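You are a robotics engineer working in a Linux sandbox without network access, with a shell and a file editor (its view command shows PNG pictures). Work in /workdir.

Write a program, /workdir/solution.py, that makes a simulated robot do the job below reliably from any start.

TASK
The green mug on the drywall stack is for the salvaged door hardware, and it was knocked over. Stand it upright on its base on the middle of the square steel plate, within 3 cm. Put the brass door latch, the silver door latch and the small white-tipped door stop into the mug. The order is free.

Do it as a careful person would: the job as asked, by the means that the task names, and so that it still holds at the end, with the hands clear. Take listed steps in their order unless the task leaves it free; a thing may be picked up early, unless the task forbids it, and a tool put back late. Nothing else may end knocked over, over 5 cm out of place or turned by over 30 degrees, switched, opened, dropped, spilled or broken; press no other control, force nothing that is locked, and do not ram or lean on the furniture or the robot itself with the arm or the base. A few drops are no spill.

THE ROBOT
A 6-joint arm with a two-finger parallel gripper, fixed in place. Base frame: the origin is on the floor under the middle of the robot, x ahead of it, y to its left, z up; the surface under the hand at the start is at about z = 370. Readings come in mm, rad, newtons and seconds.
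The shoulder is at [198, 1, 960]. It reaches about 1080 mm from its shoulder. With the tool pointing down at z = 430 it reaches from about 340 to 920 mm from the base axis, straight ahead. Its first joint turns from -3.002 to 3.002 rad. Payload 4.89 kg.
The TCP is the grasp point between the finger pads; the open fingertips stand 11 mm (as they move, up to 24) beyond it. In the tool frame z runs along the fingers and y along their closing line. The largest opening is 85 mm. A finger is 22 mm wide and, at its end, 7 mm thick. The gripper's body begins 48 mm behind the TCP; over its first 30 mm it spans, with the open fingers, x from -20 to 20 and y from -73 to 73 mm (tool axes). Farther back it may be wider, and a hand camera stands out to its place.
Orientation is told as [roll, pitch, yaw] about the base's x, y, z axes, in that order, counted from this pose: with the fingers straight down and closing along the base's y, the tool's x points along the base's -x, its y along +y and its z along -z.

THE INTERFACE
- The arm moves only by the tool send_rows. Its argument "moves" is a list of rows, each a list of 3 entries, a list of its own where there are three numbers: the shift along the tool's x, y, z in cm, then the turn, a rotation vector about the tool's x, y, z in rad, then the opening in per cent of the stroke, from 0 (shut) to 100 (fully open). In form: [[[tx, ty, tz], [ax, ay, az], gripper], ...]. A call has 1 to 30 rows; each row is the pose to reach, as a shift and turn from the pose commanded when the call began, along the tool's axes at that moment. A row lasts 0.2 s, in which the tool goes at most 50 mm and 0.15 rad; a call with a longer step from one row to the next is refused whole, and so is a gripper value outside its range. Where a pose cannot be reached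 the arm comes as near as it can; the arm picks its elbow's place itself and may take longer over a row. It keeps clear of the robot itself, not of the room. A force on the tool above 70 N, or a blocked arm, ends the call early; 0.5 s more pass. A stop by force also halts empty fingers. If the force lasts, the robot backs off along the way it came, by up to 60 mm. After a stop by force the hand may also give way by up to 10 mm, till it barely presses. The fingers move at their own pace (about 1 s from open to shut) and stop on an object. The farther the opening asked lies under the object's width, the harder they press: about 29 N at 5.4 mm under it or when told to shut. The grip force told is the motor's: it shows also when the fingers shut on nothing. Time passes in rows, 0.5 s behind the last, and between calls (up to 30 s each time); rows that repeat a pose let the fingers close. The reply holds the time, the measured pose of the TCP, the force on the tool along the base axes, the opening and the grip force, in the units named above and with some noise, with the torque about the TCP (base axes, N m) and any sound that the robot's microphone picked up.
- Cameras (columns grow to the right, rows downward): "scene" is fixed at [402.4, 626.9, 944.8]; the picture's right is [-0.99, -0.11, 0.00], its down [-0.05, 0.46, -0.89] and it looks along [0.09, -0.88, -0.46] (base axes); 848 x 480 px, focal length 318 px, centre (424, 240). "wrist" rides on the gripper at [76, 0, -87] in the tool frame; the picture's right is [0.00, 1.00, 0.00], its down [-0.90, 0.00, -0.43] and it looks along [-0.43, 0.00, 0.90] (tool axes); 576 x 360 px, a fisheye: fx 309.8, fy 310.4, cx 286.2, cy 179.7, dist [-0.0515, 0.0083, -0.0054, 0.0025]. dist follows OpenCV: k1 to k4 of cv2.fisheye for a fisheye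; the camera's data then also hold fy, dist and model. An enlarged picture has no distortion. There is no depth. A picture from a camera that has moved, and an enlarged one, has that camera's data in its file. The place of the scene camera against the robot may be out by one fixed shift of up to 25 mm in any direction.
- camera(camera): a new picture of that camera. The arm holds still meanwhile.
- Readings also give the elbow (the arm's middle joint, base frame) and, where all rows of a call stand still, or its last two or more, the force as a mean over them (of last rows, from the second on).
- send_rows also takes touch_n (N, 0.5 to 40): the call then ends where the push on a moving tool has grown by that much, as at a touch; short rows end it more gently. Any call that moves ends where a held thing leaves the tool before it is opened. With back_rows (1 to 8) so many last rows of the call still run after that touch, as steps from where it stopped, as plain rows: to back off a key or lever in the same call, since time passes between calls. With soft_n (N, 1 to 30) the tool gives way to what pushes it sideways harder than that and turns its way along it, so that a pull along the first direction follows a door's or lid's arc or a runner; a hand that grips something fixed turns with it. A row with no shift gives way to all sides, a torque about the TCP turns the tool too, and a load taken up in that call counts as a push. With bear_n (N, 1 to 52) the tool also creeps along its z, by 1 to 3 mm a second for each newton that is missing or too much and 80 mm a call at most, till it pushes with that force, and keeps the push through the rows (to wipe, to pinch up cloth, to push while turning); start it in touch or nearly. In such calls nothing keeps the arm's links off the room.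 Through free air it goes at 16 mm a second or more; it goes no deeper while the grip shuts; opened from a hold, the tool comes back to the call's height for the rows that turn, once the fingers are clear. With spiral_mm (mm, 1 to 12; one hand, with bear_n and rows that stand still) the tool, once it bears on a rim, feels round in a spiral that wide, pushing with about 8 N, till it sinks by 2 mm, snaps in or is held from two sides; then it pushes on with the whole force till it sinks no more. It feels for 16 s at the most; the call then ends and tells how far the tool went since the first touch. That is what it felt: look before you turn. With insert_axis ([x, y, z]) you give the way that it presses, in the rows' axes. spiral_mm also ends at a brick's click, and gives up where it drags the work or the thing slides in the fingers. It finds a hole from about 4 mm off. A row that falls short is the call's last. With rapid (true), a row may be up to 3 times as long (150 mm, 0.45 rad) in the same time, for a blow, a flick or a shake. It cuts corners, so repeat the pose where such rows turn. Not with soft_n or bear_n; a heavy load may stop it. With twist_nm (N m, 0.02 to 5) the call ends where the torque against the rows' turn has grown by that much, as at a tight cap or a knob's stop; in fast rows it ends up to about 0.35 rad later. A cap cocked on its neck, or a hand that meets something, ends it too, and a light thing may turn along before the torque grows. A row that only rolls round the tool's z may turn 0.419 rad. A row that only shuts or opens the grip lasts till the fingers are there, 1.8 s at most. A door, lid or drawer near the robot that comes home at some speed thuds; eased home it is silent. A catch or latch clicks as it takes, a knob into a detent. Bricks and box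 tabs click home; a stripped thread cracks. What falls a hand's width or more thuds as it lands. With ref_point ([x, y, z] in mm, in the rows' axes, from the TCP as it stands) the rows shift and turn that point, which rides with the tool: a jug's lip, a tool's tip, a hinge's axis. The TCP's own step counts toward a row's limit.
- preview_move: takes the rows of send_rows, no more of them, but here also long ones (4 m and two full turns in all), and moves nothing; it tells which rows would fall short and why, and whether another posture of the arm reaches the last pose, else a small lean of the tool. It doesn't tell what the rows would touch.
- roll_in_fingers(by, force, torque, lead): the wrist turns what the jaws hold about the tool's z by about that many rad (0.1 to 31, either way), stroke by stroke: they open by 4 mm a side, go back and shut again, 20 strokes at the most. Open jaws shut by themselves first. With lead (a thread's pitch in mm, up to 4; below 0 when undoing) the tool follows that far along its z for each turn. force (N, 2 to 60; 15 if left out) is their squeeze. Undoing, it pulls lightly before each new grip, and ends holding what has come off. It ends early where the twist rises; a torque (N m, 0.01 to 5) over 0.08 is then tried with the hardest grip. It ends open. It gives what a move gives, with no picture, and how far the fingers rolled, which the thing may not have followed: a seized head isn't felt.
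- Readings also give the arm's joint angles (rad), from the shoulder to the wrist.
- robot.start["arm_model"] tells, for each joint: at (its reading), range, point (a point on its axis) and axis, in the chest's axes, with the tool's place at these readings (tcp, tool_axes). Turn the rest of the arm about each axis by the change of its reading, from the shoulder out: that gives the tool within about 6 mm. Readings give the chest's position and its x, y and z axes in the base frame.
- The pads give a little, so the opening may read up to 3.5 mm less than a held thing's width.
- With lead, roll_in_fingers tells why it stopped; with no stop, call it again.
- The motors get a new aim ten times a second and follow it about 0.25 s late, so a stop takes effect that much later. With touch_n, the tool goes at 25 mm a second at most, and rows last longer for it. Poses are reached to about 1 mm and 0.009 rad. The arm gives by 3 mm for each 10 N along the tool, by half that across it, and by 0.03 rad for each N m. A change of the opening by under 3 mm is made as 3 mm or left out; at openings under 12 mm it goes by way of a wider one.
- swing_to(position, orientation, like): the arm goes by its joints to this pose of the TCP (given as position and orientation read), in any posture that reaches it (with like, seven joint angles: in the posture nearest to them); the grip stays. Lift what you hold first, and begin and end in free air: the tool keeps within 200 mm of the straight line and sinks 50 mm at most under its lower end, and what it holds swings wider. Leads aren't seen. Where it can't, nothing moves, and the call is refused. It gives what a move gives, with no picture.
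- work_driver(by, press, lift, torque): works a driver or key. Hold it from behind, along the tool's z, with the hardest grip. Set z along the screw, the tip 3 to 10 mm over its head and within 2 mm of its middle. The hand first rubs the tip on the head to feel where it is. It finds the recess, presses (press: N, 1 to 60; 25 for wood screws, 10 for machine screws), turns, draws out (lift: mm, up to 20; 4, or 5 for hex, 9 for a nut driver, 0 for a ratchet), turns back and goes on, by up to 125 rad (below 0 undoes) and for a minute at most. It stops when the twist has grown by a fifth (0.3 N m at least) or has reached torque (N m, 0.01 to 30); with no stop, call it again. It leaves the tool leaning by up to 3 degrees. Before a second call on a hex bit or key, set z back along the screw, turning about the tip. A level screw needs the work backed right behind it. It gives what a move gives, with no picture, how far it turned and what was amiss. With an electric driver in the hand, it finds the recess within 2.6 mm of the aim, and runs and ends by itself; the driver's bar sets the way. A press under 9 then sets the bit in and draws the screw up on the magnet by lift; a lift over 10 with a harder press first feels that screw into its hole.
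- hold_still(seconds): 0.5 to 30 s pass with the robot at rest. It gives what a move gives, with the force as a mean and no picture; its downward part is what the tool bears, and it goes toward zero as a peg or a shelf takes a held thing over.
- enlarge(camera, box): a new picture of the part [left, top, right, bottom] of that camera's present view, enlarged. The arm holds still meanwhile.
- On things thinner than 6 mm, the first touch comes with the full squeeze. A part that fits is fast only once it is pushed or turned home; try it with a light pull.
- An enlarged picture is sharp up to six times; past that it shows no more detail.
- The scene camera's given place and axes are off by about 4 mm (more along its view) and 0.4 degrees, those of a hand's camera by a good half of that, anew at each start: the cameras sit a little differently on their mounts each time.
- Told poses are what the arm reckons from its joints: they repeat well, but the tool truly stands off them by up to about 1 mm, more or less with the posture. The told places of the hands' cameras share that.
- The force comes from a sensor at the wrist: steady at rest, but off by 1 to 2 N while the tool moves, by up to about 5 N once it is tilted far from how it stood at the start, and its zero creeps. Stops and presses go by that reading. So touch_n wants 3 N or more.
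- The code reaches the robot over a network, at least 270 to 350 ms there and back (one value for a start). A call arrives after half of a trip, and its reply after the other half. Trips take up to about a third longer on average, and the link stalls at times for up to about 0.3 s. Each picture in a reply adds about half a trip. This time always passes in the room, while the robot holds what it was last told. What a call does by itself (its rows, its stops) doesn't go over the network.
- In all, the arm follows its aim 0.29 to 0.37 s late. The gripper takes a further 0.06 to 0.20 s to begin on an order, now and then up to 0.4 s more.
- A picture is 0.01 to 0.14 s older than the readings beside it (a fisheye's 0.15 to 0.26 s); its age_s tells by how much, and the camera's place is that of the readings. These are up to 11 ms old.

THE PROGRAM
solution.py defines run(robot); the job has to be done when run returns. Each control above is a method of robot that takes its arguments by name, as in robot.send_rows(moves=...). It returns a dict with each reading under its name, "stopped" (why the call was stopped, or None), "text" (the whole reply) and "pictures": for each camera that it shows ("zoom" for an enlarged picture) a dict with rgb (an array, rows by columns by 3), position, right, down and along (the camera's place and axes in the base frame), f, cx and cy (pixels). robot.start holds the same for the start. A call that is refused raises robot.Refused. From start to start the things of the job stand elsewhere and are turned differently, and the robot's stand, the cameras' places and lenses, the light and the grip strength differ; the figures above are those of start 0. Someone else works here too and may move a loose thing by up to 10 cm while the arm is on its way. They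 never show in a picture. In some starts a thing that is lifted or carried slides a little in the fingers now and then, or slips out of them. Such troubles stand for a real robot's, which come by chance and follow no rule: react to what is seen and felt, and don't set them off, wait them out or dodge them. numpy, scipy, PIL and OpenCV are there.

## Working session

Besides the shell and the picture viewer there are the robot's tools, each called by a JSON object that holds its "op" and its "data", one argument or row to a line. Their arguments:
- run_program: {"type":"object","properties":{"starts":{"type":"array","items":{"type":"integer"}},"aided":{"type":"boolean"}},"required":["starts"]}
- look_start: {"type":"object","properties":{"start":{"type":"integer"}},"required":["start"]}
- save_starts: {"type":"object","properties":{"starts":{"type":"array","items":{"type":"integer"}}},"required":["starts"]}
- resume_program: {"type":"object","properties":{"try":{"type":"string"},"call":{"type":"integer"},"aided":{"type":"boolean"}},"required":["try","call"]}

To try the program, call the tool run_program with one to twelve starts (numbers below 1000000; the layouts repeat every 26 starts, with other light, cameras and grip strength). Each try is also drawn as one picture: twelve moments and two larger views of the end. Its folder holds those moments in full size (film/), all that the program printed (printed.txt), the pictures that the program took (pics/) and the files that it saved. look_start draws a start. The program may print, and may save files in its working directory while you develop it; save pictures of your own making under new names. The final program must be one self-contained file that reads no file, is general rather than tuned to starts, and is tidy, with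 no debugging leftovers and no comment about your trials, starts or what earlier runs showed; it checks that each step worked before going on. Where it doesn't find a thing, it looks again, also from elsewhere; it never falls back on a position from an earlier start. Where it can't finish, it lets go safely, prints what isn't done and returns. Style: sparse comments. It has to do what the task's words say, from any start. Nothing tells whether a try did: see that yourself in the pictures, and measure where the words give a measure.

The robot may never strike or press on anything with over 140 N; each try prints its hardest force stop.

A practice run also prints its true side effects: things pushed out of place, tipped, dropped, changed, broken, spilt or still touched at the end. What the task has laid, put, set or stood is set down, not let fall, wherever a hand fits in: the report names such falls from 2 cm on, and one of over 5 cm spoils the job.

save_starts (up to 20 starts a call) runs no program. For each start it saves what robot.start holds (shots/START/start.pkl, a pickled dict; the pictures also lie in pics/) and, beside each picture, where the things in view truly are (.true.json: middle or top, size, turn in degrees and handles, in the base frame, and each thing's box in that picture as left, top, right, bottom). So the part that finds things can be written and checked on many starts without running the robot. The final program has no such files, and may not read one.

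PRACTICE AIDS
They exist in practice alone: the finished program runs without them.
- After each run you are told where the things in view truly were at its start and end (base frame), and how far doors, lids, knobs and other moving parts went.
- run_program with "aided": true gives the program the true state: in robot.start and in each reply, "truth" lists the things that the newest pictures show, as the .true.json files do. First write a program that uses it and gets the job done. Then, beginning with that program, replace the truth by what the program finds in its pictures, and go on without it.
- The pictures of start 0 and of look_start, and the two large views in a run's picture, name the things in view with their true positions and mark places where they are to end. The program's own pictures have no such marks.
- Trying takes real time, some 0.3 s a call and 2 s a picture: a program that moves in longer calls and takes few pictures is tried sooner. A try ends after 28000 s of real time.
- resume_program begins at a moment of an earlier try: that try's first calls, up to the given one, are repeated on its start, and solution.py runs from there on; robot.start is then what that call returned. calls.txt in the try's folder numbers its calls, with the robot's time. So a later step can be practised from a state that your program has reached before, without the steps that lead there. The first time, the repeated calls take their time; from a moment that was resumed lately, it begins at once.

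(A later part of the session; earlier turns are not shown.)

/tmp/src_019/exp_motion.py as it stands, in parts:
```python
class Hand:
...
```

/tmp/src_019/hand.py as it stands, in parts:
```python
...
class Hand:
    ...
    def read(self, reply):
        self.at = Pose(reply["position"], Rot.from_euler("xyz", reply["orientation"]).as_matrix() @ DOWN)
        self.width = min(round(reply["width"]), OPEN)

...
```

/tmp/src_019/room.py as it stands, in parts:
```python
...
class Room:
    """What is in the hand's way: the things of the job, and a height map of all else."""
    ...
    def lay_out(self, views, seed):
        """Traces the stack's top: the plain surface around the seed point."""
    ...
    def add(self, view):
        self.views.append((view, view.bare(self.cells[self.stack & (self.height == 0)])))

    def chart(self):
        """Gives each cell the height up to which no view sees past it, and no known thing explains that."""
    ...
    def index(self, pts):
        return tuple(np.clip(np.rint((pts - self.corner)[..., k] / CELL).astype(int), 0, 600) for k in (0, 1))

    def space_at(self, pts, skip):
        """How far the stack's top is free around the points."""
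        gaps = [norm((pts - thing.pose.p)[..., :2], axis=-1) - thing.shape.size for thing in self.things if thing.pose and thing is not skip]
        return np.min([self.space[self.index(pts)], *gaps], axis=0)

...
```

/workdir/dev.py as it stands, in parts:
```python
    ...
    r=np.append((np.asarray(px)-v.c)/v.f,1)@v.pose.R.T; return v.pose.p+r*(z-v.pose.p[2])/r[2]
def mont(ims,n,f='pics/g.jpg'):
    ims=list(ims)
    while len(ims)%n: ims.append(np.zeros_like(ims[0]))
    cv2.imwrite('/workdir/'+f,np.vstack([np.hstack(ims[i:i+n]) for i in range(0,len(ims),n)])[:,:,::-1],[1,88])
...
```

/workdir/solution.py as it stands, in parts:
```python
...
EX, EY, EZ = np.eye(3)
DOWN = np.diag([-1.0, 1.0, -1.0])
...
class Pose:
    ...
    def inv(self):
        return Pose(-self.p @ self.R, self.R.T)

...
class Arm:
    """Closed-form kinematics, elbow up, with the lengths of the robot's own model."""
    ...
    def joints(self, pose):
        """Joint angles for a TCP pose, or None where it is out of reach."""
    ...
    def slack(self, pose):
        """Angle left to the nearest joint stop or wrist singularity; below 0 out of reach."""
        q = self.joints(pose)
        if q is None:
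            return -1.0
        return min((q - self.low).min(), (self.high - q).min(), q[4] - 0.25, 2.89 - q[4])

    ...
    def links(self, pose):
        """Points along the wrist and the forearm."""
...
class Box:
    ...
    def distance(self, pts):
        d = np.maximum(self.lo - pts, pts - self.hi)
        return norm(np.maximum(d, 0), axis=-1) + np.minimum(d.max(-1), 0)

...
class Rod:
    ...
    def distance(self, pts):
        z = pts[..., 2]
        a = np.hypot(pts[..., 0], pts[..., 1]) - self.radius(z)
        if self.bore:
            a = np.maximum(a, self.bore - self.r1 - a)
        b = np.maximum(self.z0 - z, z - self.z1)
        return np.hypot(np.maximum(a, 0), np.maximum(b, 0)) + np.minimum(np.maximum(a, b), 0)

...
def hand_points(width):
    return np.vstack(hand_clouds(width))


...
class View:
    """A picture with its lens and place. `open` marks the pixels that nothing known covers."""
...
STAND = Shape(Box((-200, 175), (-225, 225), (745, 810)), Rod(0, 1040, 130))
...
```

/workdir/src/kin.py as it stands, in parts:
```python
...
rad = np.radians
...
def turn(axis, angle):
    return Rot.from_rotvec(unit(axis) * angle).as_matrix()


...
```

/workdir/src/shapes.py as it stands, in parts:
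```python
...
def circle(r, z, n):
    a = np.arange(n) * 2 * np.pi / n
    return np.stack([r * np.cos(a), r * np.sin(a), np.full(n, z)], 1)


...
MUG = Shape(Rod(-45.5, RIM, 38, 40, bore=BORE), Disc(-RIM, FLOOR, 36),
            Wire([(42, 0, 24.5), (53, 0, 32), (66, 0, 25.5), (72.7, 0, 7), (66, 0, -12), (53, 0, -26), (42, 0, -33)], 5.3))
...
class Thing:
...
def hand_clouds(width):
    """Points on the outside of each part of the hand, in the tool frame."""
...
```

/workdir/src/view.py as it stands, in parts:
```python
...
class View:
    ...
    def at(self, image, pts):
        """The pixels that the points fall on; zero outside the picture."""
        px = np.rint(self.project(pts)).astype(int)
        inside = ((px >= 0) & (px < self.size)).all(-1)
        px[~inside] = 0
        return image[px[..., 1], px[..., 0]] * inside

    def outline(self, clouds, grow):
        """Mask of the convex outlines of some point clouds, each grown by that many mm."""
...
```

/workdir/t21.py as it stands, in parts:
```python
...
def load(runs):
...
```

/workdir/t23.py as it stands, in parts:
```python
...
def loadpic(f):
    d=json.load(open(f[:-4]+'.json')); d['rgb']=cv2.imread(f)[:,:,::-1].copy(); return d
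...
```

```bash
cd /workdir; cat src/eyes.py src/devlog.py; (timeout 550 python3 mock.py $(seq 0 12) > /tmp/m1.txt 2>&1 &) ; timeout 550 python3 mock.py $(seq 13 25) > /tmp/m2.txt 2>&1; sleep 5; cat /tmp/m1.txt /tmp/m2.txt
```

```text
# ---------------------------------------------------------------- looking

# How each shape can lie on the stack, and after how many degrees about the vertical that repeats.
RESTS = {
    MUG: [(Pose((0, 0, RIM)), 360)] + [(Pose.facing((0, 0, 38.3), (1, 0, 0.016), (0, s, -0.52)), 360) for s in (1, -1)],
    LATCH: [(Pose.facing((0, 0, 11.8), (1, 0, 0.028), EZ), 360), (Pose((0, 0, 36.3)), 180)],
    STOP: [(Pose((0, 0, 27)), 0), (Pose.facing((0, 0, 10), (1, 0, -0.125), EZ), 360)],
    PLATE: [(Pose((0, 0, 1.5)), 90)]}
SURE = {MUG: 0.24, LATCH: 0.3, STOP: 0.24, PLATE: 0.5}


class Eyes:
    """Finds things with the wrist camera, whose true place is taken from how it sees the fingers."""

    def __init__(self, robot, hand, room):
        self.robot, self.hand, self.arm, self.room = robot, hand, hand.arm, room
        self.lens = View(robot.start["pictures"]["wrist"])
        self.lens.pose = hand.at.inv() @ self.lens.pose
        score, pads = Match(self.lens, Pads()).search([Pose()], 13, (EX, EY, EZ), ())
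        self.shift = -pads.p * (score > 0.4)
        self.lens.pose += self.shift
        dev.log("lens", score, self.shift)  #dev

    def picture(self, point=None, radius=None):
        """The whole view, or an enlarged one of that radius around the point."""
        if point is None:
            reply, name = self.robot.camera(camera="wrist"), "wrist"
        else:
            self.hand.read(self.robot.hold_still(seconds=0.5))
            point = self.hand.at.inv()(point)
            half = np.clip(radius * self.lens.scale(point), 30, 179)
            middle = np.clip(self.lens.project(point), half, self.lens.size - half)
            reply, name = self.robot.enlarge(camera="wrist", box=[int(v) for v in (*middle - half, *middle + half)]), "zoom"
        view = View(reply["pictures"][name], self.hand.at.R @ self.shift)
        view.open &= ~view.outline([self.hand.at(cloud) for cloud in hand_clouds(self.hand.width)[:-3]], 2.0)
        dev.picture(view, reply, name)  #dev
        return view

    def aim(self, eye, target, way):
        return Pose.facing(eye, target - eye, np.cross(way, target - eye))

    def go(self, camera, margin):
        goal = camera @ self.lens.pose.inv()
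        return self.hand.clearance(goal) > margin and self.hand.travel(goal)

    def overlook(self, azimuth, reach, pitch):
        """Takes the camera high up, to look outward and down."""
        way, self.hand.asked = heading(azimuth), OPEN
        eye = self.arm.base * [1, 1, 0] + reach * way + 950 * EZ
        return self.go(self.aim(eye, eye + np.tan(pitch) * way - EZ, way), 0)

    def sweep(self, offset):
        azimuths = rad(np.arange(-70, 71, 20) + offset)[::1 if self.arm.outward(self.hand.at.p) < 0 else -1]
        return [self.picture() for i, azimuth in enumerate(azimuths)
                if self.overlook(azimuth, (430, 370)[i % 2], rad((8, 33)[i % 2]))]

    def face(self, point, height=360, pitches=(22, 5, -12), turns=(0, 40, -40)):
        """Takes the camera to where it looks down at the point, past whatever the hand holds."""
        hand, lens = self.hand, self.lens
        if not hand.held:
            hand.asked = OPEN
        cover = hand_clouds(max(hand.width, hand.asked))[:-3] + (hand.held.clouds(hand.hold) if hand.held else [])
        free = lens.open & ~lens.outline(cover, 2.0)
        for swing, pitch, aside in product(rad(turns), rad(pitches), rad((0, 22, -22))):
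            way = heading(self.arm.outward(point) + swing)
            camera = self.aim(point + height * (EZ - np.tan(pitch) * way), point, way)
            camera = camera.turned(camera.y, aside)
            shown = lens.at(free, (lens.pose @ camera.inv())(point + circle(45, 0, 12))).mean()
            if shown > 0.8 and self.arm.reach(camera.p) > 260 and self.go(camera, 35):
                return True
        return False

    def ground(self, shape, point):
        """The point moved onto the surface that the shape would rest on there."""
        on_plate = any(thing.shape is PLATE is not shape and thing.pose and norm((point - thing.pose.p)[:2]) < 50
                       for thing in self.room.things)
        return np.append(point[:2], TOP + 3 * on_plate)

    def fit(self, view, thing, poses, radius):
        """The best pose's score, as a multiple of the one that is needed to be sure, and that pose."""
        cover = [cloud for other in self.room.things if other is not thing and other.pose and other.shape is not PLATE
                 for cloud in other.clouds(self.hand.at @ self.hand.hold if other is self.hand.held else None)]
        view = copy(view)
        view.open = view.open & ~view.outline(cover, 2.0)
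        if view.open.mean() < 0.05:
            return 0.0, None
        score, pose = Match(view, thing.shape).search(poses, radius)
        dev.fit(view, thing, score, pose, self.hand)  #dev
        return score / SURE[thing.shape], pose

    def identify(self, spot, things, radius=40):
        """Looks which of the things lie near the spot, and gives those their poses."""
        view = self.picture(spot, radius + max(thing.shape.size for thing in things))
        things = list(things)
        while things:
            fits = []
            for thing in {thing.shape: thing for thing in things[::-1]}.values():
                poses = [rest.turned(EZ, rad(yaw)) + self.ground(thing.shape, spot)
                         for rest, period in RESTS[thing.shape] for yaw in range(0, max(period, 1), 8)]
                fits.append((*self.fit(view, thing, poses, radius), thing))
            score, pose, thing = max(fits, key=lambda fit: fit[0])
            if score < 1:
                break
            thing.pose = pose
            things.remove(thing)

    def confirm(self, thing, radius=10, swing=8):
        """Checks from where the camera is that the thing is still in its place, and corrects its pose."""
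        view = self.picture(thing.pose.p, radius + thing.shape.size + 10)
        poses = [thing.pose.turned(EZ, rad(yaw)) for yaw in range(-swing, swing + 1, 8)]
        score, pose = self.fit(view, thing, poses, radius)
        if score > 0.8:
            thing.pose = pose
        return score > 0.8

    def locate(self, thing, height=300, pitches=(22, 5, -12)):
        """Goes to look at a thing that should be about where it was."""
        for turns in ((0, 40, -40), (60, -60, 20)):
            if self.face(thing.pose.p, height, pitches, turns) and self.confirm(thing, 25, 24):
                return
        raise Trouble(f"the {thing.name} isn't where it was")

    def check_hold(self):
        """Looks whether the held thing has slid in the fingers, and corrects the hold."""
        hand, thing = self.hand, self.hand.held
        view = self.picture(hand.at(hand.hold.p), 1.6 * thing.shape.size)
        old, anchor = hand.at @ hand.hold, hand.grip.anchor

        def doubt(pose):
            return norm((pose(anchor) - old(anchor)) @ hand.at.R / (24, 6, 24)) ** 2 + (pose.gap(old)[1] / 1.7) ** 2

        poses = [old.turned(hand.at.y, rad(angle), old(anchor)) for angle in range(-36, 37, 3)]
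        score, pose = Match(view, thing.shape, doubt).search(poses, 3, hand.at.R.T, (hand.at.y,))
        dev.fit(view, thing, score, pose, hand)  #dev
        dev.hold(hand, pose)  #dev
        if score > 0.15:
            hold = hand.at.inv() @ pose
            hand.hold = hold + -hold(anchor)[1] * EY

    def inside(self, mug):
        """A map of what the mug's inside looks like from above."""
        if not self.face(mug.pose.p, 300, (0,)):
            raise Trouble("can't look into the mug")
        view = self.picture(mug.pose.p, 95)
        score, pose = self.fit(view, mug, [mug.pose.turned(EZ, rad(yaw)) for yaw in range(-24, 25, 8)], 15)
        if score < 0.8:
            raise Trouble("the mug isn't where it was")
        mug.pose = pose
        soft = cv2.GaussianBlur(view.log.mean(-1), None, 1.5 * view.scale(pose.p))
        inner, outer = np.vstack([circle(r, -15, 2 * r) for r in range(2, 31, 2)]), circle(75, -RIM, 60)
        return view.sample(soft, view.project(pose(inner))) - np.median(view.sample(soft, view.project(pose(outer))))


class dev:
    """development aids, left out of the final file"""
    import time
    n, truth, t, robot = 0, [], 0, None
    names = {'mug': 'mug', 'door latch': 'door latch', 'door stop': 'door stop', 'steel plate': 'square steel cover'}

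    def log(*a):
        print(f"[{dev.t:.0f}]", *[round(float(x), 2) if isinstance(x, (float, np.floating)) else x for x in a], file=dev.out, flush=True)

    def begin(robot):
        np.set_printoptions(precision=1, suppress=True, linewidth=150)
        dev.out = open("log.txt", "w")
        dev.robot, dev.t0, dev.c0, dev.data = robot, dev.time.time(), dev.time.process_time(), []

    def rows(hand, goal, reply, options):
        dev.t = reply["time"]
        off = hand.at.gap(goal)
        if reply["stopped"] or off[0] > 6 or off[1] > 0.03:
            dev.log("  rows", options, "off", hand.at.p - goal.p, off[1], (reply["stopped"] or "")[:70], np.array(reply["ft_force"]), "w", reply["width"])

    def picture(view, reply, name):
        view.rgb, dev.truth = reply["pictures"][name]["rgb"], reply.get("truth", [])
        dev.pic = {k: v for k, v in reply["pictures"][name].items()}

    def fit(view, thing, score, pose, hand):
        near = [t for t in dev.truth if t["name"] == dev.names[thing.name]]
        mid = pose(np.array([19. * (thing.shape is MUG), 0, 0]))
        t = min(near, key=lambda t: norm(t["centre"] - mid), default=None)
        note = f"err {mid - t['centre']} yaw {t['yaw']} tilt {t['tilt']}" if t and norm(t["centre"] - mid) < 60 else ""
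        held = thing is hand.held
        if score > SURE[thing.shape] - 0.08 or held or thing.pose:
            dev.n += 1
            dev.log(f"  fit{dev.n}", thing.name, "HELD" * held, score, pose.p, "z %.0f/%.0f" % (np.degrees(bearing(pose.z)), np.degrees(between(pose.z, EZ))), note)
            im = view.rgb.copy()
            im[~view.open] //= 2
            for p in view.project(pose(thing.shape.edges(pose.inv()(view.pose.p), 2.0)[0])):
                cv2.circle(im, (int(p[0] * 16), int(p[1] * 16)), 14, (255, 0, 255), -1, cv2.LINE_AA, 4)
            cv2.putText(im, f"{dev.n} {score:.2f}", (8, 30), 0, 1, (255, 255, 0), 2)
            cv2.imwrite(f"fit{dev.n:03d}.jpg", im[:, :, ::-1])
            if held:
                dev.data.append(dict(n=dev.n, pic=dev.pic, eye=view.pose.p, name=thing.name, at=(hand.at.p, hand.at.R), hold=(hand.hold.p, hand.hold.R), width=hand.width, anchor=hand.grip.anchor, truth=t))
                import pickle
                pickle.dump(dev.data, open("held.pkl", "wb"))

    def hold(hand, pose):
        old = hand.at @ hand.hold
        t = min([t for t in dev.truth if t["name"] == dev.names[hand.held.name]], key=lambda t: norm(t["centre"] - old.p), default=None)
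        mid = old(np.array([19. * (hand.held.shape is MUG), 0, 0]))
        dev.log("  hold: seen-assumed", (pose.p - old.p) @ hand.at.R, np.degrees(old.gap(pose)[1]), "true-assumed", t and (t["centre"] - mid) @ hand.at.R, "assumed tilt %.0f" % np.degrees(between(old.z, EZ)))

    def held(eyes):
        hand = eyes.hand
        view = eyes.picture(hand.at(hand.hold.p), 1.6 * hand.held.shape.size)
        dev.fit(view, hand.held, 0.0, hand.at @ hand.hold, hand)
        dev.hold(hand, hand.at @ hand.hold)

    def gained(before, now):
        if before is not None:
            dev.log("inside changed", *[float(np.mean(abs(now - before) > k)) for k in (0.1, 0.2, 0.3)],
                    [(t["name"][5:], t["centre"], t["tilt"]) for t in dev.truth if t["name"][:4] == "door" and t["centre"][2] > 399])

    def survey(job):
        dev.log("survey", [(t.name, t.pose and t.pose.p.round().tolist()) for t in job.room.things], "filled", len(job.filled))

    def end(job):
        print("sim", round(dev.t), "real", round(dev.time.time() - dev.t0))
        dev.log("end", "real", dev.time.time() - dev.t0, "cpu", dev.time.process_time() - dev.c0)
0: mug45- stop0+ [0 h7] atch42+ [180 h5] atch55+ [70 h6] mug33+ off 0 sim 232 real 3
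cpu 3 sim 232
1: mug45+ stop10- [0 h9] atch35+ [180 h-1] atch55+ [70 h6] mug33+ off 0 sim 233 real 3
cpu 3 sim 233
2: mug45- stop10- [0 h9] atch35+ [180 h-1] atch55+ [70 h6] mug33+ off 0 sim 225 real 3
cpu 3 sim 225
3: mug45- stop10- [0 h9] atch90+ atch42+ [180 h5] atch55+ [70 h6] mug33+ off 0 sim 268 real 3
cpu 3 sim 268
4: mug45+ stop0+ [0 h7] atch35+ [180 h-1] atch55+ [70 h6] mug33+ off 0 sim 245 real 3
cpu 3 sim 245
5: mug45- stop0+ [0 h7] atch42+ [180 h5] atch90+ atch65+ [70 h6] mug33+ off 0 sim 250 real 3
cpu 3 sim 250
6: mug45- stop0+ [0 h7] atch35+ [180 h-1] atch55+ [70 h6] mug33+ off 0 sim 224 real 2
cpu 2 sim 224
7: mug45+ stop10- [0 h9] atch35+ [180 h-1] atch55+ [70 h6] mug33+ off 0 sim 247 real 3
cpu 3 sim 247
8: mug45+ stop0+ [0 h7] atch35+ [180 h-1] atch55+ [70 h6] mug33+ off 0 sim 233 real 2
cpu 2 sim 233
9: mug55- stop0+ [0 h7] atch35+ [180 h-1] atch55+ [70 h6] mug33+ off 0 sim 234 real 3
cpu 3 sim 234
10: mug45+ stop0+ [0 h7] atch35+ [180 h-1] atch55+ [70 h6] mug33+ off 0 sim 225 real 2
cpu 2 sim 225
11: mug45- stop0+ [0 h7] atch90+ atch35+ [180 h-1] atch55+ [70 h6] mug33+ off 0 sim 253 real 3
cpu 3 sim 253
12: mug45+ stop0+ [0 h7] atch90+ atch42+ [180 h5] atch55+ [70 h6] mug33+ off 0 sim 255 real 3
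cpu 3 sim 255
13: mug45+ stop0+ [0 h7] atch35+ [180 h-1] atch55+ [70 h6] mug33+ off 0 sim 236 real 3
cpu 3 sim 236
14: mug45- stop0+ [0 h7] atch42+ [180 h5] atch55+ [70 h6] mug33+ off 0 sim 224 real 2
cpu 2 sim 224
15: mug45+ stop30+ stop0+ [0 h7] atch70+ atch35+ [180 h-1] atch55+ [70 h6] mug33+ off 0 sim 294 real 3
cpu 3 sim 294
16: mug45+ stop0+ [0 h7] atch35+ [180 h-1] atch55+ [70 h6] mug33+ off 0 sim 243 real 3
cpu 3 sim 243
17: mug45+ stop0+ [0 h7] atch42+ [180 h5] atch55+ [70 h6] mug33+ off 0 sim 244 real 3
cpu 3 sim 244
18: mug45+ stop0+ [0 h7] atch35+ [180 h-1] atch55+ [70 h6] mug33+ off 0 sim 240 real 3
cpu 3 sim 240
19: mug45- stop0+ [0 h7] atch35+ [180 h-1] atch55+ [70 h6] mug33+ off 0 sim 217 real 2
cpu 2 sim 217
20: mug45+ stop0+ [0 h7] atch35+ [180 h-1] atch55+ [70 h6] mug33+ off 0 sim 233 real 3
cpu 3 sim 233
21: mug45- stop0+ [0 h7] atch35+ [180 h-1] atch55+ [70 h6] mug33+ off 0 sim 228 real 3
cpu 3 sim 228
22: mug45+ stop0+ [0 h7] atch90+ atch35+ [180 h-1] atch55+ [70 h6] mug33+ off 0 sim 255 real 3
cpu 3 sim 255
23: mug45- stop0+ [0 h7] atch42+ [180 h5] atch55+ [70 h6] mug33+ off 0 sim 235 real 2
cpu 2 sim 235
24: mug45+ stop0+ [0 h7] atch42+ [180 h5] atch55+ [70 h6] mug33+ off 0 sim 228 real 2
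cpu 2 sim 228
25: mug45- stop0+ [0 h7] atch42+ [180 h5] atch55+ [70 h6] mug33+ off 0 sim 217 real 2
cpu 2 sim 217
```

{"op": "run_program", "data": {
  "starts": [0,13],
  "aided": true
}}

```text
start 0: the program ran to its end; ended at 1308 s after 740 calls; force stops 0; side effects: none; picture: runs/020_start0/film.png
truly, at the start (base frame, mm): mug middle [550.0, -355.0, 401.0], turned 43.0 degrees; square steel cover middle [732.0, -98.0, 371.0], turned -67.0 degrees; door stop middle [444.0, -560.0, 397.0], turned -167.0 degrees; door latch middle [633.0, -183.0, 382.0], turned -160.0 degrees; door latch middle [234.0, -571.0, 382.0], turned 104.0 degrees
truly, at the end (base frame, mm): mug middle [423.0, -517.0, 417.0], turned 36.0 degrees; square steel cover middle [732.0, -98.0, 371.0], turned -67.0 degrees; door stop middle [426.0, -520.0, 404.0], turned -3.0 degrees; door latch middle [406.0, -529.0, 414.0], turned -131.0 degrees; door latch middle [231.0, -561.0, 382.0], turned 104.0 degrees; drywall screw box middle [595.0, -454.0, 412.0], turned 45.0 degrees
truly, parts that move: bit case lid turns from 0 (shut) to 120 (open) degrees: -0 at the start, -0 to -0 on the way, -0 at the end
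fingers
Setback: the door stop slipped out of the fingers
Setback: the door stop slipped out of the fingers
Setback: the door stop slipped out of the fingers
Setback: didn't find the door stop
Setback: the door latch slipped out of the fingers
Setback: didn't find the mug
Setback: the arm fell short
Setback: the arm fell short
Setback: the arm fell short
Setback: didn't find the mug
Setback: the arm fell short
Setback: the arm fell short
Setback: the arm fell short
Setback: didn't find the mug
Setback: the arm fell short
Setback: the arm fell short
Setback: the arm fell short
Setback: didn't find the mug
Setback: the arm fell short
Setback: the arm fell short
Setback: the arm fell short
Setback: didn't find the mug
Setback: the arm fell short
Setback: the arm fell short
Setback: the arm fell short
Setback: didn't find the mug
Setback: the arm fell short
Setback: the arm fell short
Setback: the arm fell short
Setback: didn't find the mug
Setback: the arm fell short
Setback: the arm fell short
Setback: the arm fell short
Setback: didn't find the mug
Setback: the arm fell short
Setback: the arm fell short
Setback: the arm fell short
Setback: didn't find the mug
Setback: the arm fell short
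Setback: the arm fell short
Setback: the arm fell short
Setback: didn't find the mug
Setback: the arm fell short
Setback: the arm fell short
Setback: the arm fell short
Setback: didn't find the mug
Setback: the arm fell short
Setback: the arm fell short
Setback: the arm fell short
Setback: didn't find the mug
Setback: the arm fell short
Setback: the arm fell short
Setback: the arm fell short
Setback: didn't find the mug
Setback: the arm fell short
Setback: the arm fell short
Setback: the arm fell short
Setback: didn't find the mug
Setback: the arm fell short
Setback: the arm fell short
Setback: the arm fell short
Setback: didn't find the mug
Setback: the arm fell short
Setback: the arm fell short
Setback: the arm fell short
Setback: didn't find the mug
Setback: the arm fell short
Setback: the arm fell short
Setback: the arm fell short
Setback: didn't find the mug
Setback: the arm fell short
Setback: the arm fell short
Setback: the arm fell short
Setback: didn't find the mug
Setback: the arm fell short
Setback: the arm fell short
Setback: the arm fell short
Setback: didn't find the mug
Setback: the arm fell short
Setback: the arm fell short
Setback: the arm fell short
Not done: a door latch is not in the mug.
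Not done: the mug is not standing on the plate.
sim 1307 real 2077

start 13: the program ran to its end; ended at 504 s after 264 calls; force stops 0; side effects: none; picture: runs/020_start13/film.png
truly, at the start (base frame, mm): mug middle [781.0, -412.0, 401.0], turned 88.0 degrees; square steel cover middle [900.0, -223.0, 371.0], turned -121.0 degrees; door stop middle [642.0, -605.0, 397.0], turned 26.0 degrees; door latch middle [690.0, -334.0, 382.0], turned 123.0 degrees; door latch middle [396.0, -666.0, 382.0], turned -126.0 degrees
truly, at the end (base frame, mm): mug middle [885.0, -213.0, 420.0], turned 148.0 degrees; square steel cover middle [900.0, -223.0, 371.0], turned -121.0 degrees; door stop middle [904.0, -203.0, 407.0], turned -32.0 degrees; door latch middle [891.0, -215.0, 436.0], turned -32.0 degrees; door latch middle [897.0, -233.0, 418.0], turned 76.0 degrees; drywall screw box middle [883.0, -450.0, 412.0], turned 90.0 degrees; drywall screw middle [1166.0, -237.0, 373.0], turned 34.0 degrees
Setback: the door latch isn't where it was
sim 501 real 764
```

```bash
cd /workdir/runs/020_start0; grep -v "^\[[0-9]*\]   fit\|hold:" log.txt | cut -c1-260 | head -90; ls pics | wc -l; tail -5 calls.txt | cut -c1-200
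```

```text
[0] lens 0.69 [ 0.9  1.3 -3.2]
[83] survey [('mug', [537.0, -365.0, 408.0]), ('steel plate', [730.0, -98.0, 372.0]), ('door stop', [444.0, -561.0, 397.0]), ('door latch', [633.0, -184.0, 382.0]), ('door latch', [234.0, -572.0, 382.0])] filled 0
[122]   rows {'touch_n': 4} off [-0.4  0.5  9.7] 0.0 stopped in row 8: the force on the tool changed by as much as was aske [ 0.3  0.8 -1.8] w 79.2
[159]   rows {} off [0.5 0.8 0. ] 0.0 stopped in row 8: the held thing left the tool; the commanded pose is  [-0.4  0.1 -0.4] w 0.0
[159] Setback: the door stop slipped out of the fingers
[238] survey [('mug', [672.0, 39.0, 418.0]), ('steel plate', [730.0, -98.0, 372.0]), ('door stop', [485.0, -545.0, 380.0]), ('door latch', [632.0, -183.0, 382.0]), ('door latch', [234.0, -573.0, 382.0])] filled 0
[279]   rows {'touch_n': 4} off [ 0.3  0.3 10.8] 0.0 stopped in row 8: the force on the tool changed by as much as was aske [-0.8 -0.9 -0.8] w 78.8
[292] inside changed 0.07 0.0 0.0 []
[298] regrasp door stop
[327]   rows {'touch_n': 4} off [ 0.5 -0.6  7.8] 0.01 stopped in row 10: the force on the tool changed by as much as was ask [-0.5  0.1  0.9] w 8.4
[336] regrasp door stop
[355]   rows {} off [ 0.2 -0.3 -0.2] 0.0 stopped in row 8: the held thing left the tool; the commanded pose is  [-0.5  0.1  0.3] w 0.0
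[355] Setback: the door stop slipped out of the fingers
[435] survey [('mug', [479.0, -301.0, 418.0]), ('steel plate', [730.0, -98.0, 372.0]), ('door stop', [432.0, -505.0, 380.0]), ('door latch', [633.0, -184.0, 382.0]), ('door latch', [234.0, -573.0, 382.0])] filled 0
[467]   rows {'touch_n': 4} off [-0.4 -0.4 17.7] 0.0 stopped in row 9: the force on the tool changed by as much as was aske [-0.7 -0.5 -0.4] w 79.6
[480] inside changed 0.0 0.0 0.0 []
[485] regrasp door stop
[515]   rows {'touch_n': 4} off [ 0.3 -0.5  7.8] 0.0 stopped in row 10: the force on the tool changed by as much as was ask [0.  0.3 1.5] w 13.2
[524] regrasp door stop
[561]   rows {'touch_n': 4} off [0.7 0.2 7.7] 0.0 stopped in row 10: the force on the tool changed by as much as was ask [-2.3 -1.4  2. ] w 13.2
[591]   rows {} off [-53.  -99.2 -46.1] 0.83 stopped in row 7: the held thing left the tool; the commanded pose is  [-1.4  0.1  0.1] w 0.0
[591] Setback: the door stop slipped out of the fingers
[665] survey [('mug', [478.0, -305.0, 418.0]), ('steel plate', [730.0, -99.0, 372.0]), ('door stop', [394.0, -361.0, 380.0]), ('door latch', [233.0, -572.0, 382.0]), ('door latch', [632.0, -183.0, 382.0])] filled 0
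[702]   rows {'touch_n': 4} off [ 0.7  0.1 10.4] 0.0 stopped in row 8: the force on the tool changed by as much as was aske [-0.4  0.2 -0.6] w 78.8
[716] inside changed 0.83 0.28 0.01 []
[721] regrasp door stop
[738]   rows {} off [-1.3 -0.6 -3.4] 0.0 stopped in row 7: the held thing left the tool; the commanded pose is  [-0.3  0.7  1.4] w 0.0
[738] Setback: the door stop slipped out of the fingers
[842] survey [('mug', [408.0, -528.0, 418.0]), ('steel plate', [730.0, -98.0, 372.0]), ('door stop', None), ('door latch', [633.0, -183.0, 382.0]), ('door latch', [234.0, -573.0, 382.0])] filled 0
[849] inside changed 0.0 0.0 0.0 []
[849] Setback: didn't find the door stop
[930] survey [('mug', [407.0, -528.0, 418.0]), ('steel plate', [730.0, -98.0, 372.0]), ('door stop', [405.0, -359.0, 380.0]), ('door latch', [632.0, -183.0, 382.0]), ('door latch', [234.0, -572.0, 382.0])] filled 0
[938] inside changed 0.0 0.0 0.0 []
[943] regrasp door stop
[977]   rows {'touch_n': 4} off [-0.2 -0.3  7.5] 0.01 stopped in row 12: the force on the tool changed by as much as was ask [-1.1 -0.8  1.9] w 13.2
[1029] azimuth 0.0 height 7.46 planned 7.0 tool [ 0.  0. -1.]
[1038] inside changed 0.23 0.13 0.13 [('stop', [426.0, -520.0, 404.0], 0)]
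[1094] azimuth 180.0 height 9.46 planned 8.38 tool [-0.4 -0.2 -0.9]
[1104] inside changed 0.79 0.41 0.18 [('stop', [426.0, -520.0, 404.0], 0), ('latch', [406.0, -529.0, 414.0], 90)]
[1131]   rows {} off [-0.5 -0.5 -0.9] 0.0 stopped in row 7: the held thing left the tool; the commanded pose is  [-0.6 -0.6  1.5] w 0.0
[1131] Setback: the door latch slipped out of the fingers
[1139] Setback: didn't find the mug
[1143]   rows {} off [  6.6 -25.4 -50. ] 0.0  [-0.7 -0.4  1. ] w 14.1
[1146]   rows {} off [  6.6 -26.5 -51.9] 0.0  [-0.8 -0.5  1. ] w 14.1
[1148]   rows {} off [  6.6 -26.5 -51.9] 0.0  [-0.9 -0.4  1. ] w 14.1
[1148] Setback: didn't find the mug
[1152]   rows {} off [  6.6 -26.4 -51.9] 0.0  [-0.7 -0.6  1.1] w 14.1
[1155]   rows {} off [  6.6 -26.4 -51.9] 0.0  [-0.8 -0.6  0.8] w 14.1
[1157]   rows {} off [  6.6 -26.5 -51.9] 0.0  [-0.8 -0.5  1.1] w 14.1
[1157] Setback: didn't find the mug
[1161]   rows {} off [  6.6 -26.5 -51.9] 0.0  [-0.8 -0.8  1.2] w 14.1
[1163]   rows {} off [  6.6 -26.5 -51.9] 0.0  [-0.9 -0.5  1.2] w 14.1
[1166]   rows {} off [  6.6 -26.4 -51.9] 0.0  [-1.1 -0.4  1.2] w 14.1
[1166] Setback: didn't find the mug
[1170]   rows {} off [  6.6 -26.6 -51.9] 0.0  [-0.7 -0.3  1.3] w 14.1
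[1172]   rows {} off [  6.6 -26.6 -51.9] 0.0  [-0.7 -0.5  1.3] w 14.1
[1175]   rows {} off [  6.6 -26.5 -51.9] 0.0  [-0.9 -0.5  1.2] w 14.1
[1175] Setback: didn't find the mug
[1178]   rows {} off [  6.6 -26.5 -51.9] 0.0  [-0.6 -0.4  1.2] w 14.1
[1181]   rows {} off [  6.6 -26.5 -51.9] 0.0  [-1.  -0.5  1.1] w 14.1
[1183]   rows {} off [  6.6 -26.4 -51.9] 0.0  [-0.7 -0.4  1.1] w 14.1
[1183] Setback: didn't find the mug
[1187]   rows {} off [  6.6 -26.5 -51.9] 0.0  [-1.  -0.4  1.2] w 14.1
[1190]   rows {} off [  6.6 -26.6 -51.9] 0.0  [-0.8 -0.7  1.2] w 14.1
[1192]   rows {} off [  6.6 -26.6 -51.9] 0.0  [-0.7 -0.6  1.1] w 14.1
[1192] Setback: didn't find the mug
[1196]   rows {} off [  6.6 -26.4 -51.9] 0.0  [-0.9 -0.7  1.4] w 14.1
[1198]   rows {} off [  6.6 -26.5 -51.9] 0.0  [-1.  -0.6  1.1] w 14.1
[1201]   rows {} off [  6.6 -26.5 -51.9] 0.0  [-0.8 -0.4  1.1] w 14.1
[1201] Setback: didn't find the mug
[1205]   rows {} off [  6.6 -26.4 -51.9] 0.0  [-0.9 -0.6  1.1] w 14.1
[1207]   rows {} off [  6.6 -26.6 -51.9] 0.0  [-0.9 -0.6  1.2] w 14.1
[1210]   rows {} off [  6.6 -26.5 -51.9] 0.0  [-0.9 -0.5  1.1] w 14.1
[1210] Setback: didn't find the mug
[1213]   rows {} off [  6.6 -26.5 -51.9] 0.0  [-0.7 -0.6  1. ] w 14.1
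[1216]   rows {} off [  6.6 -26.4 -51.9] 0.0  [-0.8 -0.5  1. ] w 14.1
[1218]   rows {} off [  6.6 -26.5 -51.9] 0.0  [-0.8 -0.6  1.2] w 14.1
[1218] Setback: didn't find the mug
[1222]   rows {} off [  6.6 -26.6 -51.9] 0.0  [-0.8 -0.5  1.2] w 14.1
[1225]   rows {} off [  6.6 -26.5 -51.9] 0.0  [-0.9 -0.7  1. ] w 14.1
[1227]   rows {} off [  6.6 -26.6 -51.9] 0.0  [-0.7 -0.5  1.2] w 14.1
[1227] Setback: didn't find the mug
[1231]   rows {} off [  6.6 -26.4 -51.9] 0.0  [-1.2 -0.5  1.1] w 14.1
[1234]   rows {} off [  6.6 -26.5 -51.9] 0.0  [-0.9 -0.5  1.2] w 14.1
[1236]   rows {} off [  6.6 -26.5 -51.9] 0.0  [-1.1 -0.5  1.2] w 14.1
[1236] Setback: didn't find the mug
[1240]   rows {} off [  6.6 -26.4 -51.9] 0.0  [-0.9 -0.6  1.2] w 14.1
[1242]   rows {} off [  6.6 -26.4 -51.9] 0.0  [-0.9 -0.7  1.4] w 14.1
[1245]   rows {} off [  6.6 -26.5 -51.9] 0.0  [-0.9 -0.8  1.2] w 14.1
[1245] Setback: didn't find the mug
312
736 1302.2 s send_rows
737 1303.4 s send_rows
738 1304.9 s send_rows
739 1306.0 s send_rows
740 1307.4 s send_rows
```

View /workdir/runs/020_start0/film.png

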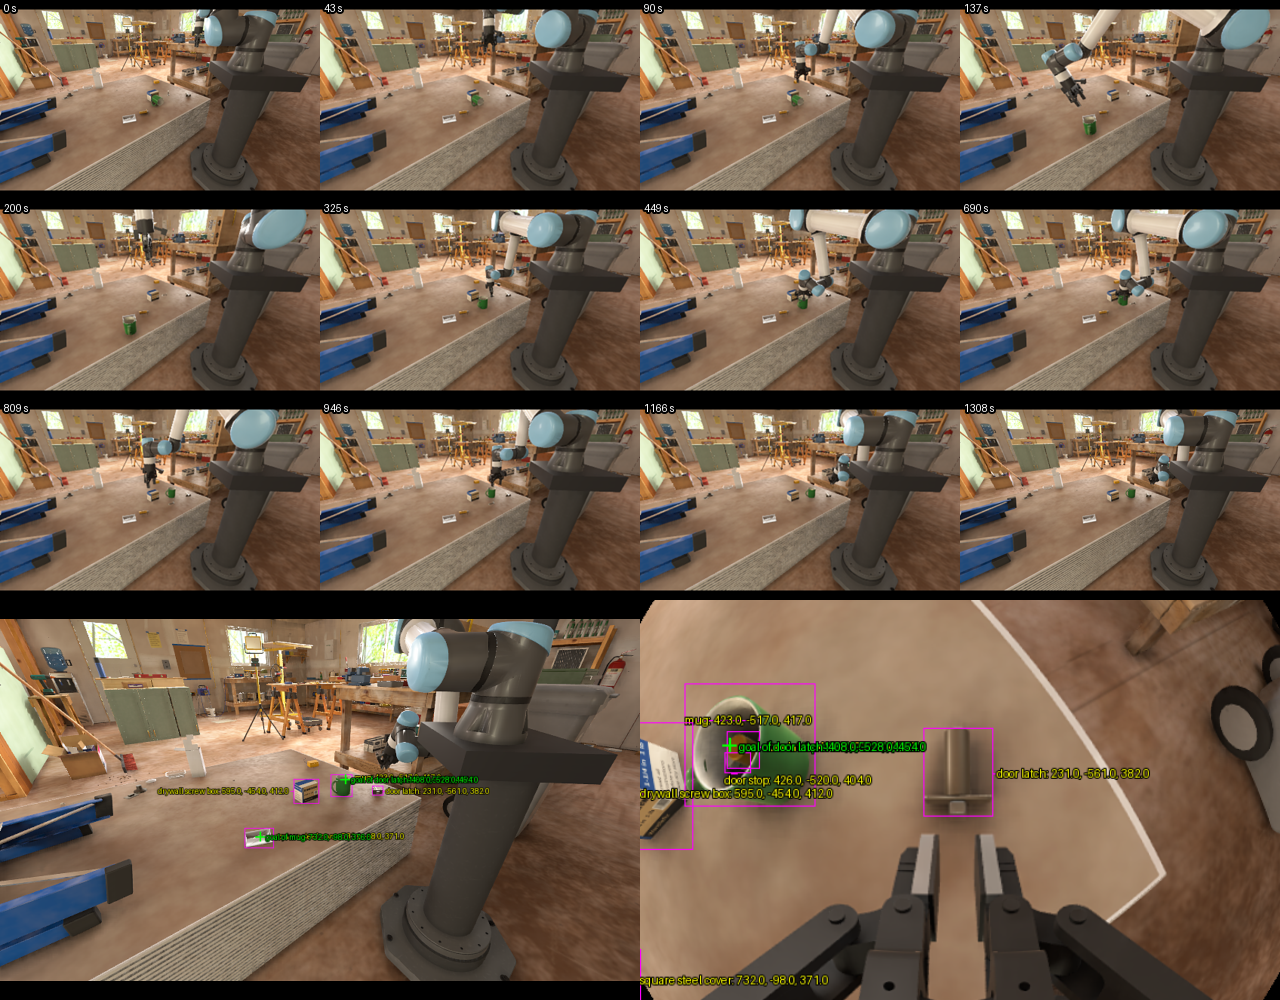

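```bash
cd /workdir/runs/020_start0; ls | head -20; awk '$2>1105 && $2<1150' calls.txt | cut -c1-160; grep "^\[\(11[0-3]\|4[89]\|5[0-6]\|3[0-5]\)[0-9]\]" log.txt | cut -c1-220; ls pics | tail -4; cat pics/$(ls pics | grep json | tail -1) | head -c 900
```

```text
calls.txt
film
film.png
fit001.jpg
fit002.jpg
fit003.jpg
fit004.jpg
fit005.jpg
fit006.jpg
fit007.jpg
fit008.jpg
fit009.jpg
fit010.jpg
fit011.jpg
fit012.jpg
fit013.jpg
fit014.jpg
fit015.jpg
fit016.jpg
fit017.jpg
608 1106.1 s hold_still
609 1106.4 s enlarge
610 1107.1 s preview_move
611 1109.9 s send_rows
612 1111.2 s hold_still
613 1111.5 s enlarge
614 1112.4 s preview_move
615 1118.1 s send_rows
616 1120.3 s send_rows
617 1121.6 s hold_still
618 1122.0 s enlarge
619 1124.6 s send_rows
620 1127.3 s send_rows
621 1129.2 s send_rows
622 1131.4 s send_rows
623 1133.0 s send_rows
624 1136.4 s send_rows
625 1136.8 s preview_move
626 1139.0 s send_rows
627 1141.6 s send_rows
628 1143.0 s send_rows
629 1144.2 s send_rows
630 1145.5 s send_rows
631 1146.7 s send_rows
632 1148.1 s send_rows
[305]   fit24 door stop  0.43 [ 485.3 -545.   380. ] z 16/97 err [-0.7  0.   0. ] yaw 85.0 tilt 96
[319]   fit25 door stop HELD 0.0 [ 408.2 -503.5  420.1] z 10/97 err [-0.8 -0.5  0.1] yaw 75.0 tilt 96
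[319]   hold: seen-assumed [0. 0. 0.] 0.0 true-assumed [-0.9  0.4 -0. ] assumed tilt 97
[327]   rows {'touch_n': 4} off [ 0.5 -0.6  7.8] 0.01 stopped in row 10: the force on the tool changed by as much as was ask [-0.5  0.1  0.9] w 8.4
[336]   fit26 door stop  0.35 [ 408.5 -504.8  380. ] z 10/97 err [-0.5 -0.8  0. ] yaw 79.0 tilt 96
[336] regrasp door stop
[344]   fit27 door stop  0.43 [ 408.8 -503.9  380. ] z 10/97 err [-0.2  0.1  0. ] yaw 79.0 tilt 96
[355]   rows {} off [ 0.2 -0.3 -0.2] 0.0 stopped in row 8: the held thing left the tool; the commanded pose is  [-0.5  0.1  0.3] w 0.0
[355] Setback: the door stop slipped out of the fingers
[480]   fit37 mug  0.54 [ 479.7 -305.6  417.5] z 0/0 err [ 1.4 -0.9  0.5] yaw 58.0 tilt 0
[480] inside changed 0.0 0.0 0.0 []
[485]   fit38 door stop  0.4 [ 432.2 -504.6  380. ] z 6/97 err [-0.8 -0.6  0. ] yaw 75.0 tilt 96
[485] regrasp door stop
[492]   fit39 door stop  0.42 [ 432.8 -504.1  380. ] z 7/97 err [-0.2 -0.1  0. ] yaw 75.0 tilt 96
[506]   fit40 door stop HELD 0.0 [ 395.2 -504.3  420.1] z 0/97 err [-0.8 -0.3  0.1] yaw 65.0 tilt 97
[506]   hold: seen-assumed [0. 0. 0.] 0.0 true-assumed [-0.8  0.3 -0.1] assumed tilt 97
[515]   rows {'touch_n': 4} off [ 0.3 -0.5  7.8] 0.0 stopped in row 10: the force on the tool changed by as much as was ask [0.  0.3 1.5] w 13.2
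[524]   fit41 door stop  0.37 [ 396.2 -504.6  380. ] z -1/97 err [-0.8 -0.6  0. ] yaw 67.0 tilt 96
[524] regrasp door stop
[533]   fit42 door stop  0.4 [ 395.7 -505.8  380. ] z -1/97 err [-1.3 -1.8  0. ] yaw 67.0 tilt 96
[552]   fit43 door stop HELD 0.0 [ 323.4 -432.3  436.7] z 81/0 err [-0.6 -0.3 -0.3] yaw 164.0 tilt 1
[552]   hold: seen-assumed [0. 0. 0.] 0.0 true-assumed [ 0.5 -0.3  0.6] assumed tilt 0
[561]   rows {'touch_n': 4} off [0.7 0.2 7.7] 0.0 stopped in row 10: the force on the tool changed by as much as was ask [-2.3 -1.4  2. ] w 13.2
[1104]   fit82 mug  0.54 [ 408.5 -529.4  417.5] z 0/0 err [ 1.2 -1.7  0.5] yaw 36.0 tilt 0
[1104] inside changed 0.79 0.41 0.18 [('stop', [426.0, -520.0, 404.0], 0), ('latch', [406.0, -529.0, 414.0], 90)]
[1110]   fit83 door latch  0.54 [ 233.5 -573.2  381.8] z 104/88 err [-0.5 -2.2 -0.2] yaw 104.0 tilt 1
[1120]   fit84 door latch  0.57 [ 231.3 -570.9  381.8] z 104/88 err [-2.7  0.1 -0.2] yaw 104.0 tilt 1
[1131]   rows {} off [-0.5 -0.5 -0.9] 0.0 stopped in row 7: the held thing left the tool; the commanded pose is  [-0.6 -0.6  1.5] w 0.0
[1131] Setback: the door latch slipped out of the fingers
[1139] Setback: didn't find the mug
670_zoom.json
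670_zoom.png
675_zoom.json
675_zoom.png
{"position": [216.9, -511.3, 558.9], "right": [-0.9702, -0.2424, 0.0033], "down": [-0.2405, 0.9607, -0.1387], "along": [0.0304, -0.1354, -0.9903], "f": 788.0, "cx": 291.7, "cy": 476.3, "age_s": 0.194}
```

```bash
cd /workdir; cat > t27.py <<'E'
import pickle, json, numpy as np
from solution import *
np.set_printoptions(precision=2,suppress=True)
st=pickle.load(open('shots/0/start.pkl','rb'))
arm=Arm(st); print(arm.low,arm.high,arm.base,arm.hand,arm.wrist,arm.side)
at0=Pose(st['position'],DOWN); v=View(st['pictures']['wrist']); L=at0.inv()@v.pose
import glob
for f in sorted(glob.glob('runs/020_start0/pics/*.json'))[-3:]:
    j=json.load(open(f)); R=Rot.from_matrix(np.array([j['right'],j['down'],j['along']]).T).as_matrix()
    P=Pose(j['position'],R)@L.inv(); print(f,P.p,P.z,arm.joints(P),arm.slack(P))
    for k in (0,20,40,60,100):
        Q=P+-k*P.z; Q2=P+k*EZ
        print(k,arm.joints(Q),round(STAND.distance(arm.links(Q)).min()-55,1),round(STAND.distance(Q(hand_points(14))).min(),1),'|',round(STAND.distance(arm.links(Q2)).min()-55,1))
E
python3 t27.py; ls runs/020_start0/pics | tail -8; sed -n 619,630p runs/020_start0/calls.txt
```

```text
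[-2.97 -1.66  0.03 -1.15 -2.97 -3.05] [2.97 1.95 2.86 4.76 2.97 3.05] [ 60.    0.2 959.7] 242.03003 99.97667000000003 133.96693
runs/020_start0/pics/665_zoom.json [ 425.51 -559.14  602.3 ] [-0.24  0.36 -0.9 ] [-1.16  1.15  1.19  1.89  1.65 -0.15] 0.8073398180687545
0 [-1.16  1.15  1.19  1.89  1.65 -0.15] 245.9 358.6 | 245.9
20 [-1.16  1.13  1.16  1.85  1.65 -0.15] 245.4 366.4 | 244.6
40 [-1.16  1.12  1.13  1.81  1.65 -0.15] 245.0 375.0 | 243.4
60 [-1.16  1.11  1.09  1.76  1.65 -0.15] 244.7 383.6 | 242.5
100 [-1.15  1.1   1.01  1.67  1.65 -0.14] 244.4 400.9 | 241.4
runs/020_start0/pics/670_zoom.json [ 219.07 -528.47  587.03] [-0.01  0.06 -1.  ] [-1.52  0.94  1.93  2.81  1.58 -0.25] 0.9356917763023624
0 [-1.52  0.94  1.93  2.81  1.58 -0.25] 153.0 210.6 | 153.0
20 [-1.52  0.89  1.94  2.77  1.58 -0.24] 157.4 209.8 | 156.3
40 [-1.52  0.84  1.95  2.73  1.58 -0.24] 163.6 209.9 | 161.5
60 [-1.52  0.8   1.95  2.69  1.58 -0.24] 171.4 209.8 | 168.3
100 [-1.52  0.71  1.96  2.61  1.58 -0.24] 191.2 211.7 | 186.4
runs/020_start0/pics/675_zoom.json [ 211.72 -495.21  444.42] [ 0.13 -0.54 -0.83] [-1.61  1.58  1.95  4.1   1.42  2.9 ] 0.1522395460954291
0 [-1.61  1.58  1.95  4.1   1.42  2.9 ] 52.8 172.0 | 52.8
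20 [-1.62  1.55  2.01  4.13  1.41  2.89] 36.9 152.2 | 42.7
40 [-1.63  1.53  2.07  4.16  1.41  2.89] 21.9 132.5 | 35.7
60 [-1.64  1.5   2.13  4.19  1.4   2.88] 8.2 112.9 | 32.5
100 [-1.66  1.45  2.24  4.25  1.39  2.86] -12.5 74.3 | 17.9
655_zoom.json
655_zoom.png
665_zoom.json
665_zoom.png
670_zoom.json
670_zoom.png
675_zoom.json
675_zoom.png
619 1124.6 s send_rows
620 1127.3 s send_rows
621 1129.2 s send_rows
622 1131.4 s send_rows
623 1133.0 s send_rows
624 1136.4 s send_rows
625 1136.8 s preview_move
626 1139.0 s send_rows
627 1141.6 s send_rows
628 1143.0 s send_rows
629 1144.2 s send_rows
630 1145.5 s send_rows
```

```bash
cd /workdir; cat t26.py | head -50; ls runs/020_start0/pics | grep wrist.png | tr '\n' ' '; grep -n "camera" runs/020_start0/calls.txt | awk '{printf "%s ", $2}'
```

```text
from t23 import *
errs=[]
for n in (0,3,6,8,9,11,2,4,7):
    run=f'runs/019_start{n}'; start=pickle.load(open(f'shots/{n}/start.pkl','rb'))
    arm=Arm(start); room=Room(arm,[]); h=Hand.__new__(Hand); h.read(start); lens=h.at.inv()@View(start['pictures']['wrist']).pose
    txt=open(f'{run}/printed.txt').read().split('\n')
    out=[]
    for i,l in enumerate(txt):
        if i and (txt[i-1].startswith('Trouble') or 'lens' in txt[i-1]) and (m:=re.match(r'\[(\d+)\] +fit\d+ mug +\S+ \[(.*?)\]',l)) and len(out)<6:
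            t=int(m[1]); p=np.array(m[2].split(),float)
            fs=[f for f in sweep(run,t-33,t-1.5) if 'wrist' in f]
            views=[View(loadpic(f)) for f in fs]
            for v in views:
                at=v.pose@lens.inv(); v.open&=~v.outline([at(c) for c in hand_clouds(85)[:-3]],2.0)
            out.append([int(norm((s-p)[:2])) for s in room.green_spots(views)])
    print(n,out)
000_wrist.png 003_wrist.png 007_wrist.png 011_wrist.png 014_wrist.png 018_wrist.png 021_wrist.png 025_wrist.png 028_wrist.png 037_wrist.png 044_wrist.png 051_wrist.png 058_wrist.png 116_wrist.png 119_wrist.png 122_wrist.png 126_wrist.png 129_wrist.png 132_wrist.png 136_wrist.png 144_wrist.png 150_wrist.png 156_wrist.png 162_wrist.png 238_wrist.png 241_wrist.png 244_wrist.png 247_wrist.png 251_wrist.png 254_wrist.png 257_wrist.png 265_wrist.png 270_wrist.png 276_wrist.png 281_wrist.png 376_wrist.png 379_wrist.png 382_wrist.png 385_wrist.png 388_wrist.png 391_wrist.png 395_wrist.png 403_wrist.png 408_wrist.png 414_wrist.png 419_wrist.png 470_wrist.png 473_wrist.png 476_wrist.png 479_wrist.png 482_wrist.png 486_wrist.png 489_wrist.png 497_wrist.png 502_wrist.png 508_wrist.png 513_wrist.png 518_wrist.png 523_wrist.png 535_wrist.png 538_wrist.png 541_wrist.png 544_wrist.png 547_wrist.png 550_wrist.png 553_wrist.png 562_wrist.png 567_wrist.png 572_wrist.png 577_wrist.png 4.7 8.4 12.1 15.7 19.3 23.0 26.7 30.2 46.7 60.4 72.7 83.0 165.4 169.2 172.9 176.6 180.3 184.2 188.5 203.6 216.9 229.1 238.6 367.8 371.5 375.1 378.7 382.5 386.1 390.4 405.1 417.2 426.5 435.2 597.2 600.9 604.5 608.2 611.9 615.5 619.7 636.2 646.5 657.9 665.6 750.9 754.6 758.2 761.8 765.5 769.3 773.6 791.5 800.4 813.3 825.6 835.3 842.7 857.8 861.5 865.2 868.9 872.6 876.2 880.5 898.3 909.1 919.9 930.3 
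```

```bash
cd /workdir; head -20 t23.py; cat > t28.py <<'E'
from t23 import *
import glob
run='runs/020_start0'; start=pickle.load(open('shots/0/start.pkl','rb'))
arm=Arm(start); h=Hand.__new__(Hand); h.read(start); lens=h.at.inv()@View(start['pictures']['wrist']).pose
def L(n):
    v=View(loadpic(f'{run}/pics/{n:03d}_wrist.png')); at=v.pose@lens.inv(); v.open&=~v.outline([at(c) for c in hand_clouds(85)[:-3]],2.0); return v
ims=[]
for sw,ex,mp,yaw in (([116,119,122,126,129,132,136],[144,150,156,162],(672,39),0),([238,241,244,247,251,254,257],[265,270,276,281],(479,-301),58),([376,379,382,385,388,391,395],[403,408,414,419],(478,-305),58)):
    mug=Thing('mug',MUG); mug.pose=Pose((*mp,417.5),turn(EZ,rad(yaw)))
    room=Room(arm,[mug]); room.lay_out([L(n) for n in sw],mug.pose.p)
    for n in ex: room.add(L(n))
    room.chart()
    print(room.space_at(mug.pose.p,mug), room.stack.sum())
    im=np.dstack([room.stack*100+(room.height>0)*(50+np.minimum(room.height,100))]*3).astype(np.uint8)
    cv2.circle(im,room.index(mug.pose.p)[::-1],10,(0,255,0),1)
    ims.append(im[300:600,50:500][::-1,::-1])
cv2.imwrite('pics/g.jpg',np.vstack(ims))
E
python3 t28.py
```

```text
import json, glob, sys, pickle, re
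from solution import *
np.set_printoptions(precision=1, suppress=True, linewidth=170)
def loadpic(f):
    d=json.load(open(f[:-4]+'.json')); d['rgb']=cv2.imread(f)[:,:,::-1].copy(); return d
def sweep(run, t0, t1):
    calls=[l.split() for l in open(f'{run}/calls.txt')]
    cams=[c for c in calls if c[3] in ('camera','enlarge')]
    files=sorted((f for f in glob.glob(f'{run}/pics/*.png') if '/000_' not in f),key=lambda f:int(f.split('/')[-1].split('_')[0]))
    assert len(files)==len(cams),(len(files),len(cams))
    return [f for c,f in zip(cams,files) if t0<float(c[1])<t1]
if __name__=='__main__':
  for run,n,t0,t1 in (('runs/019_start0',0,532,560),('runs/019_start9',9,841,869)):
    fs=sweep(run,t0,t1); start=pickle.load(open(f'shots/{n}/start.pkl','rb'))
    arm=Arm(start); room=Room(arm,[])
    views=[View(loadpic(f)) for f in fs]
    spots=room.green_spots(views); print(len(fs),fs[0],[(s,round(arm.reach(s))) for s in spots])
    h=Hand.__new__(Hand); h.arm,h.room,h.held,h.width,h.asked=arm,room,None,85,85
    lens=View(start['pictures']['wrist']).pose; h.read(start); lens=h.at.inv()@lens
    h.at=views[-1].pose@lens.inv(); print('at',h.at.p,arm.joints(h.at))
48.0 64285
145.59999 64751
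72.79999 63887
```

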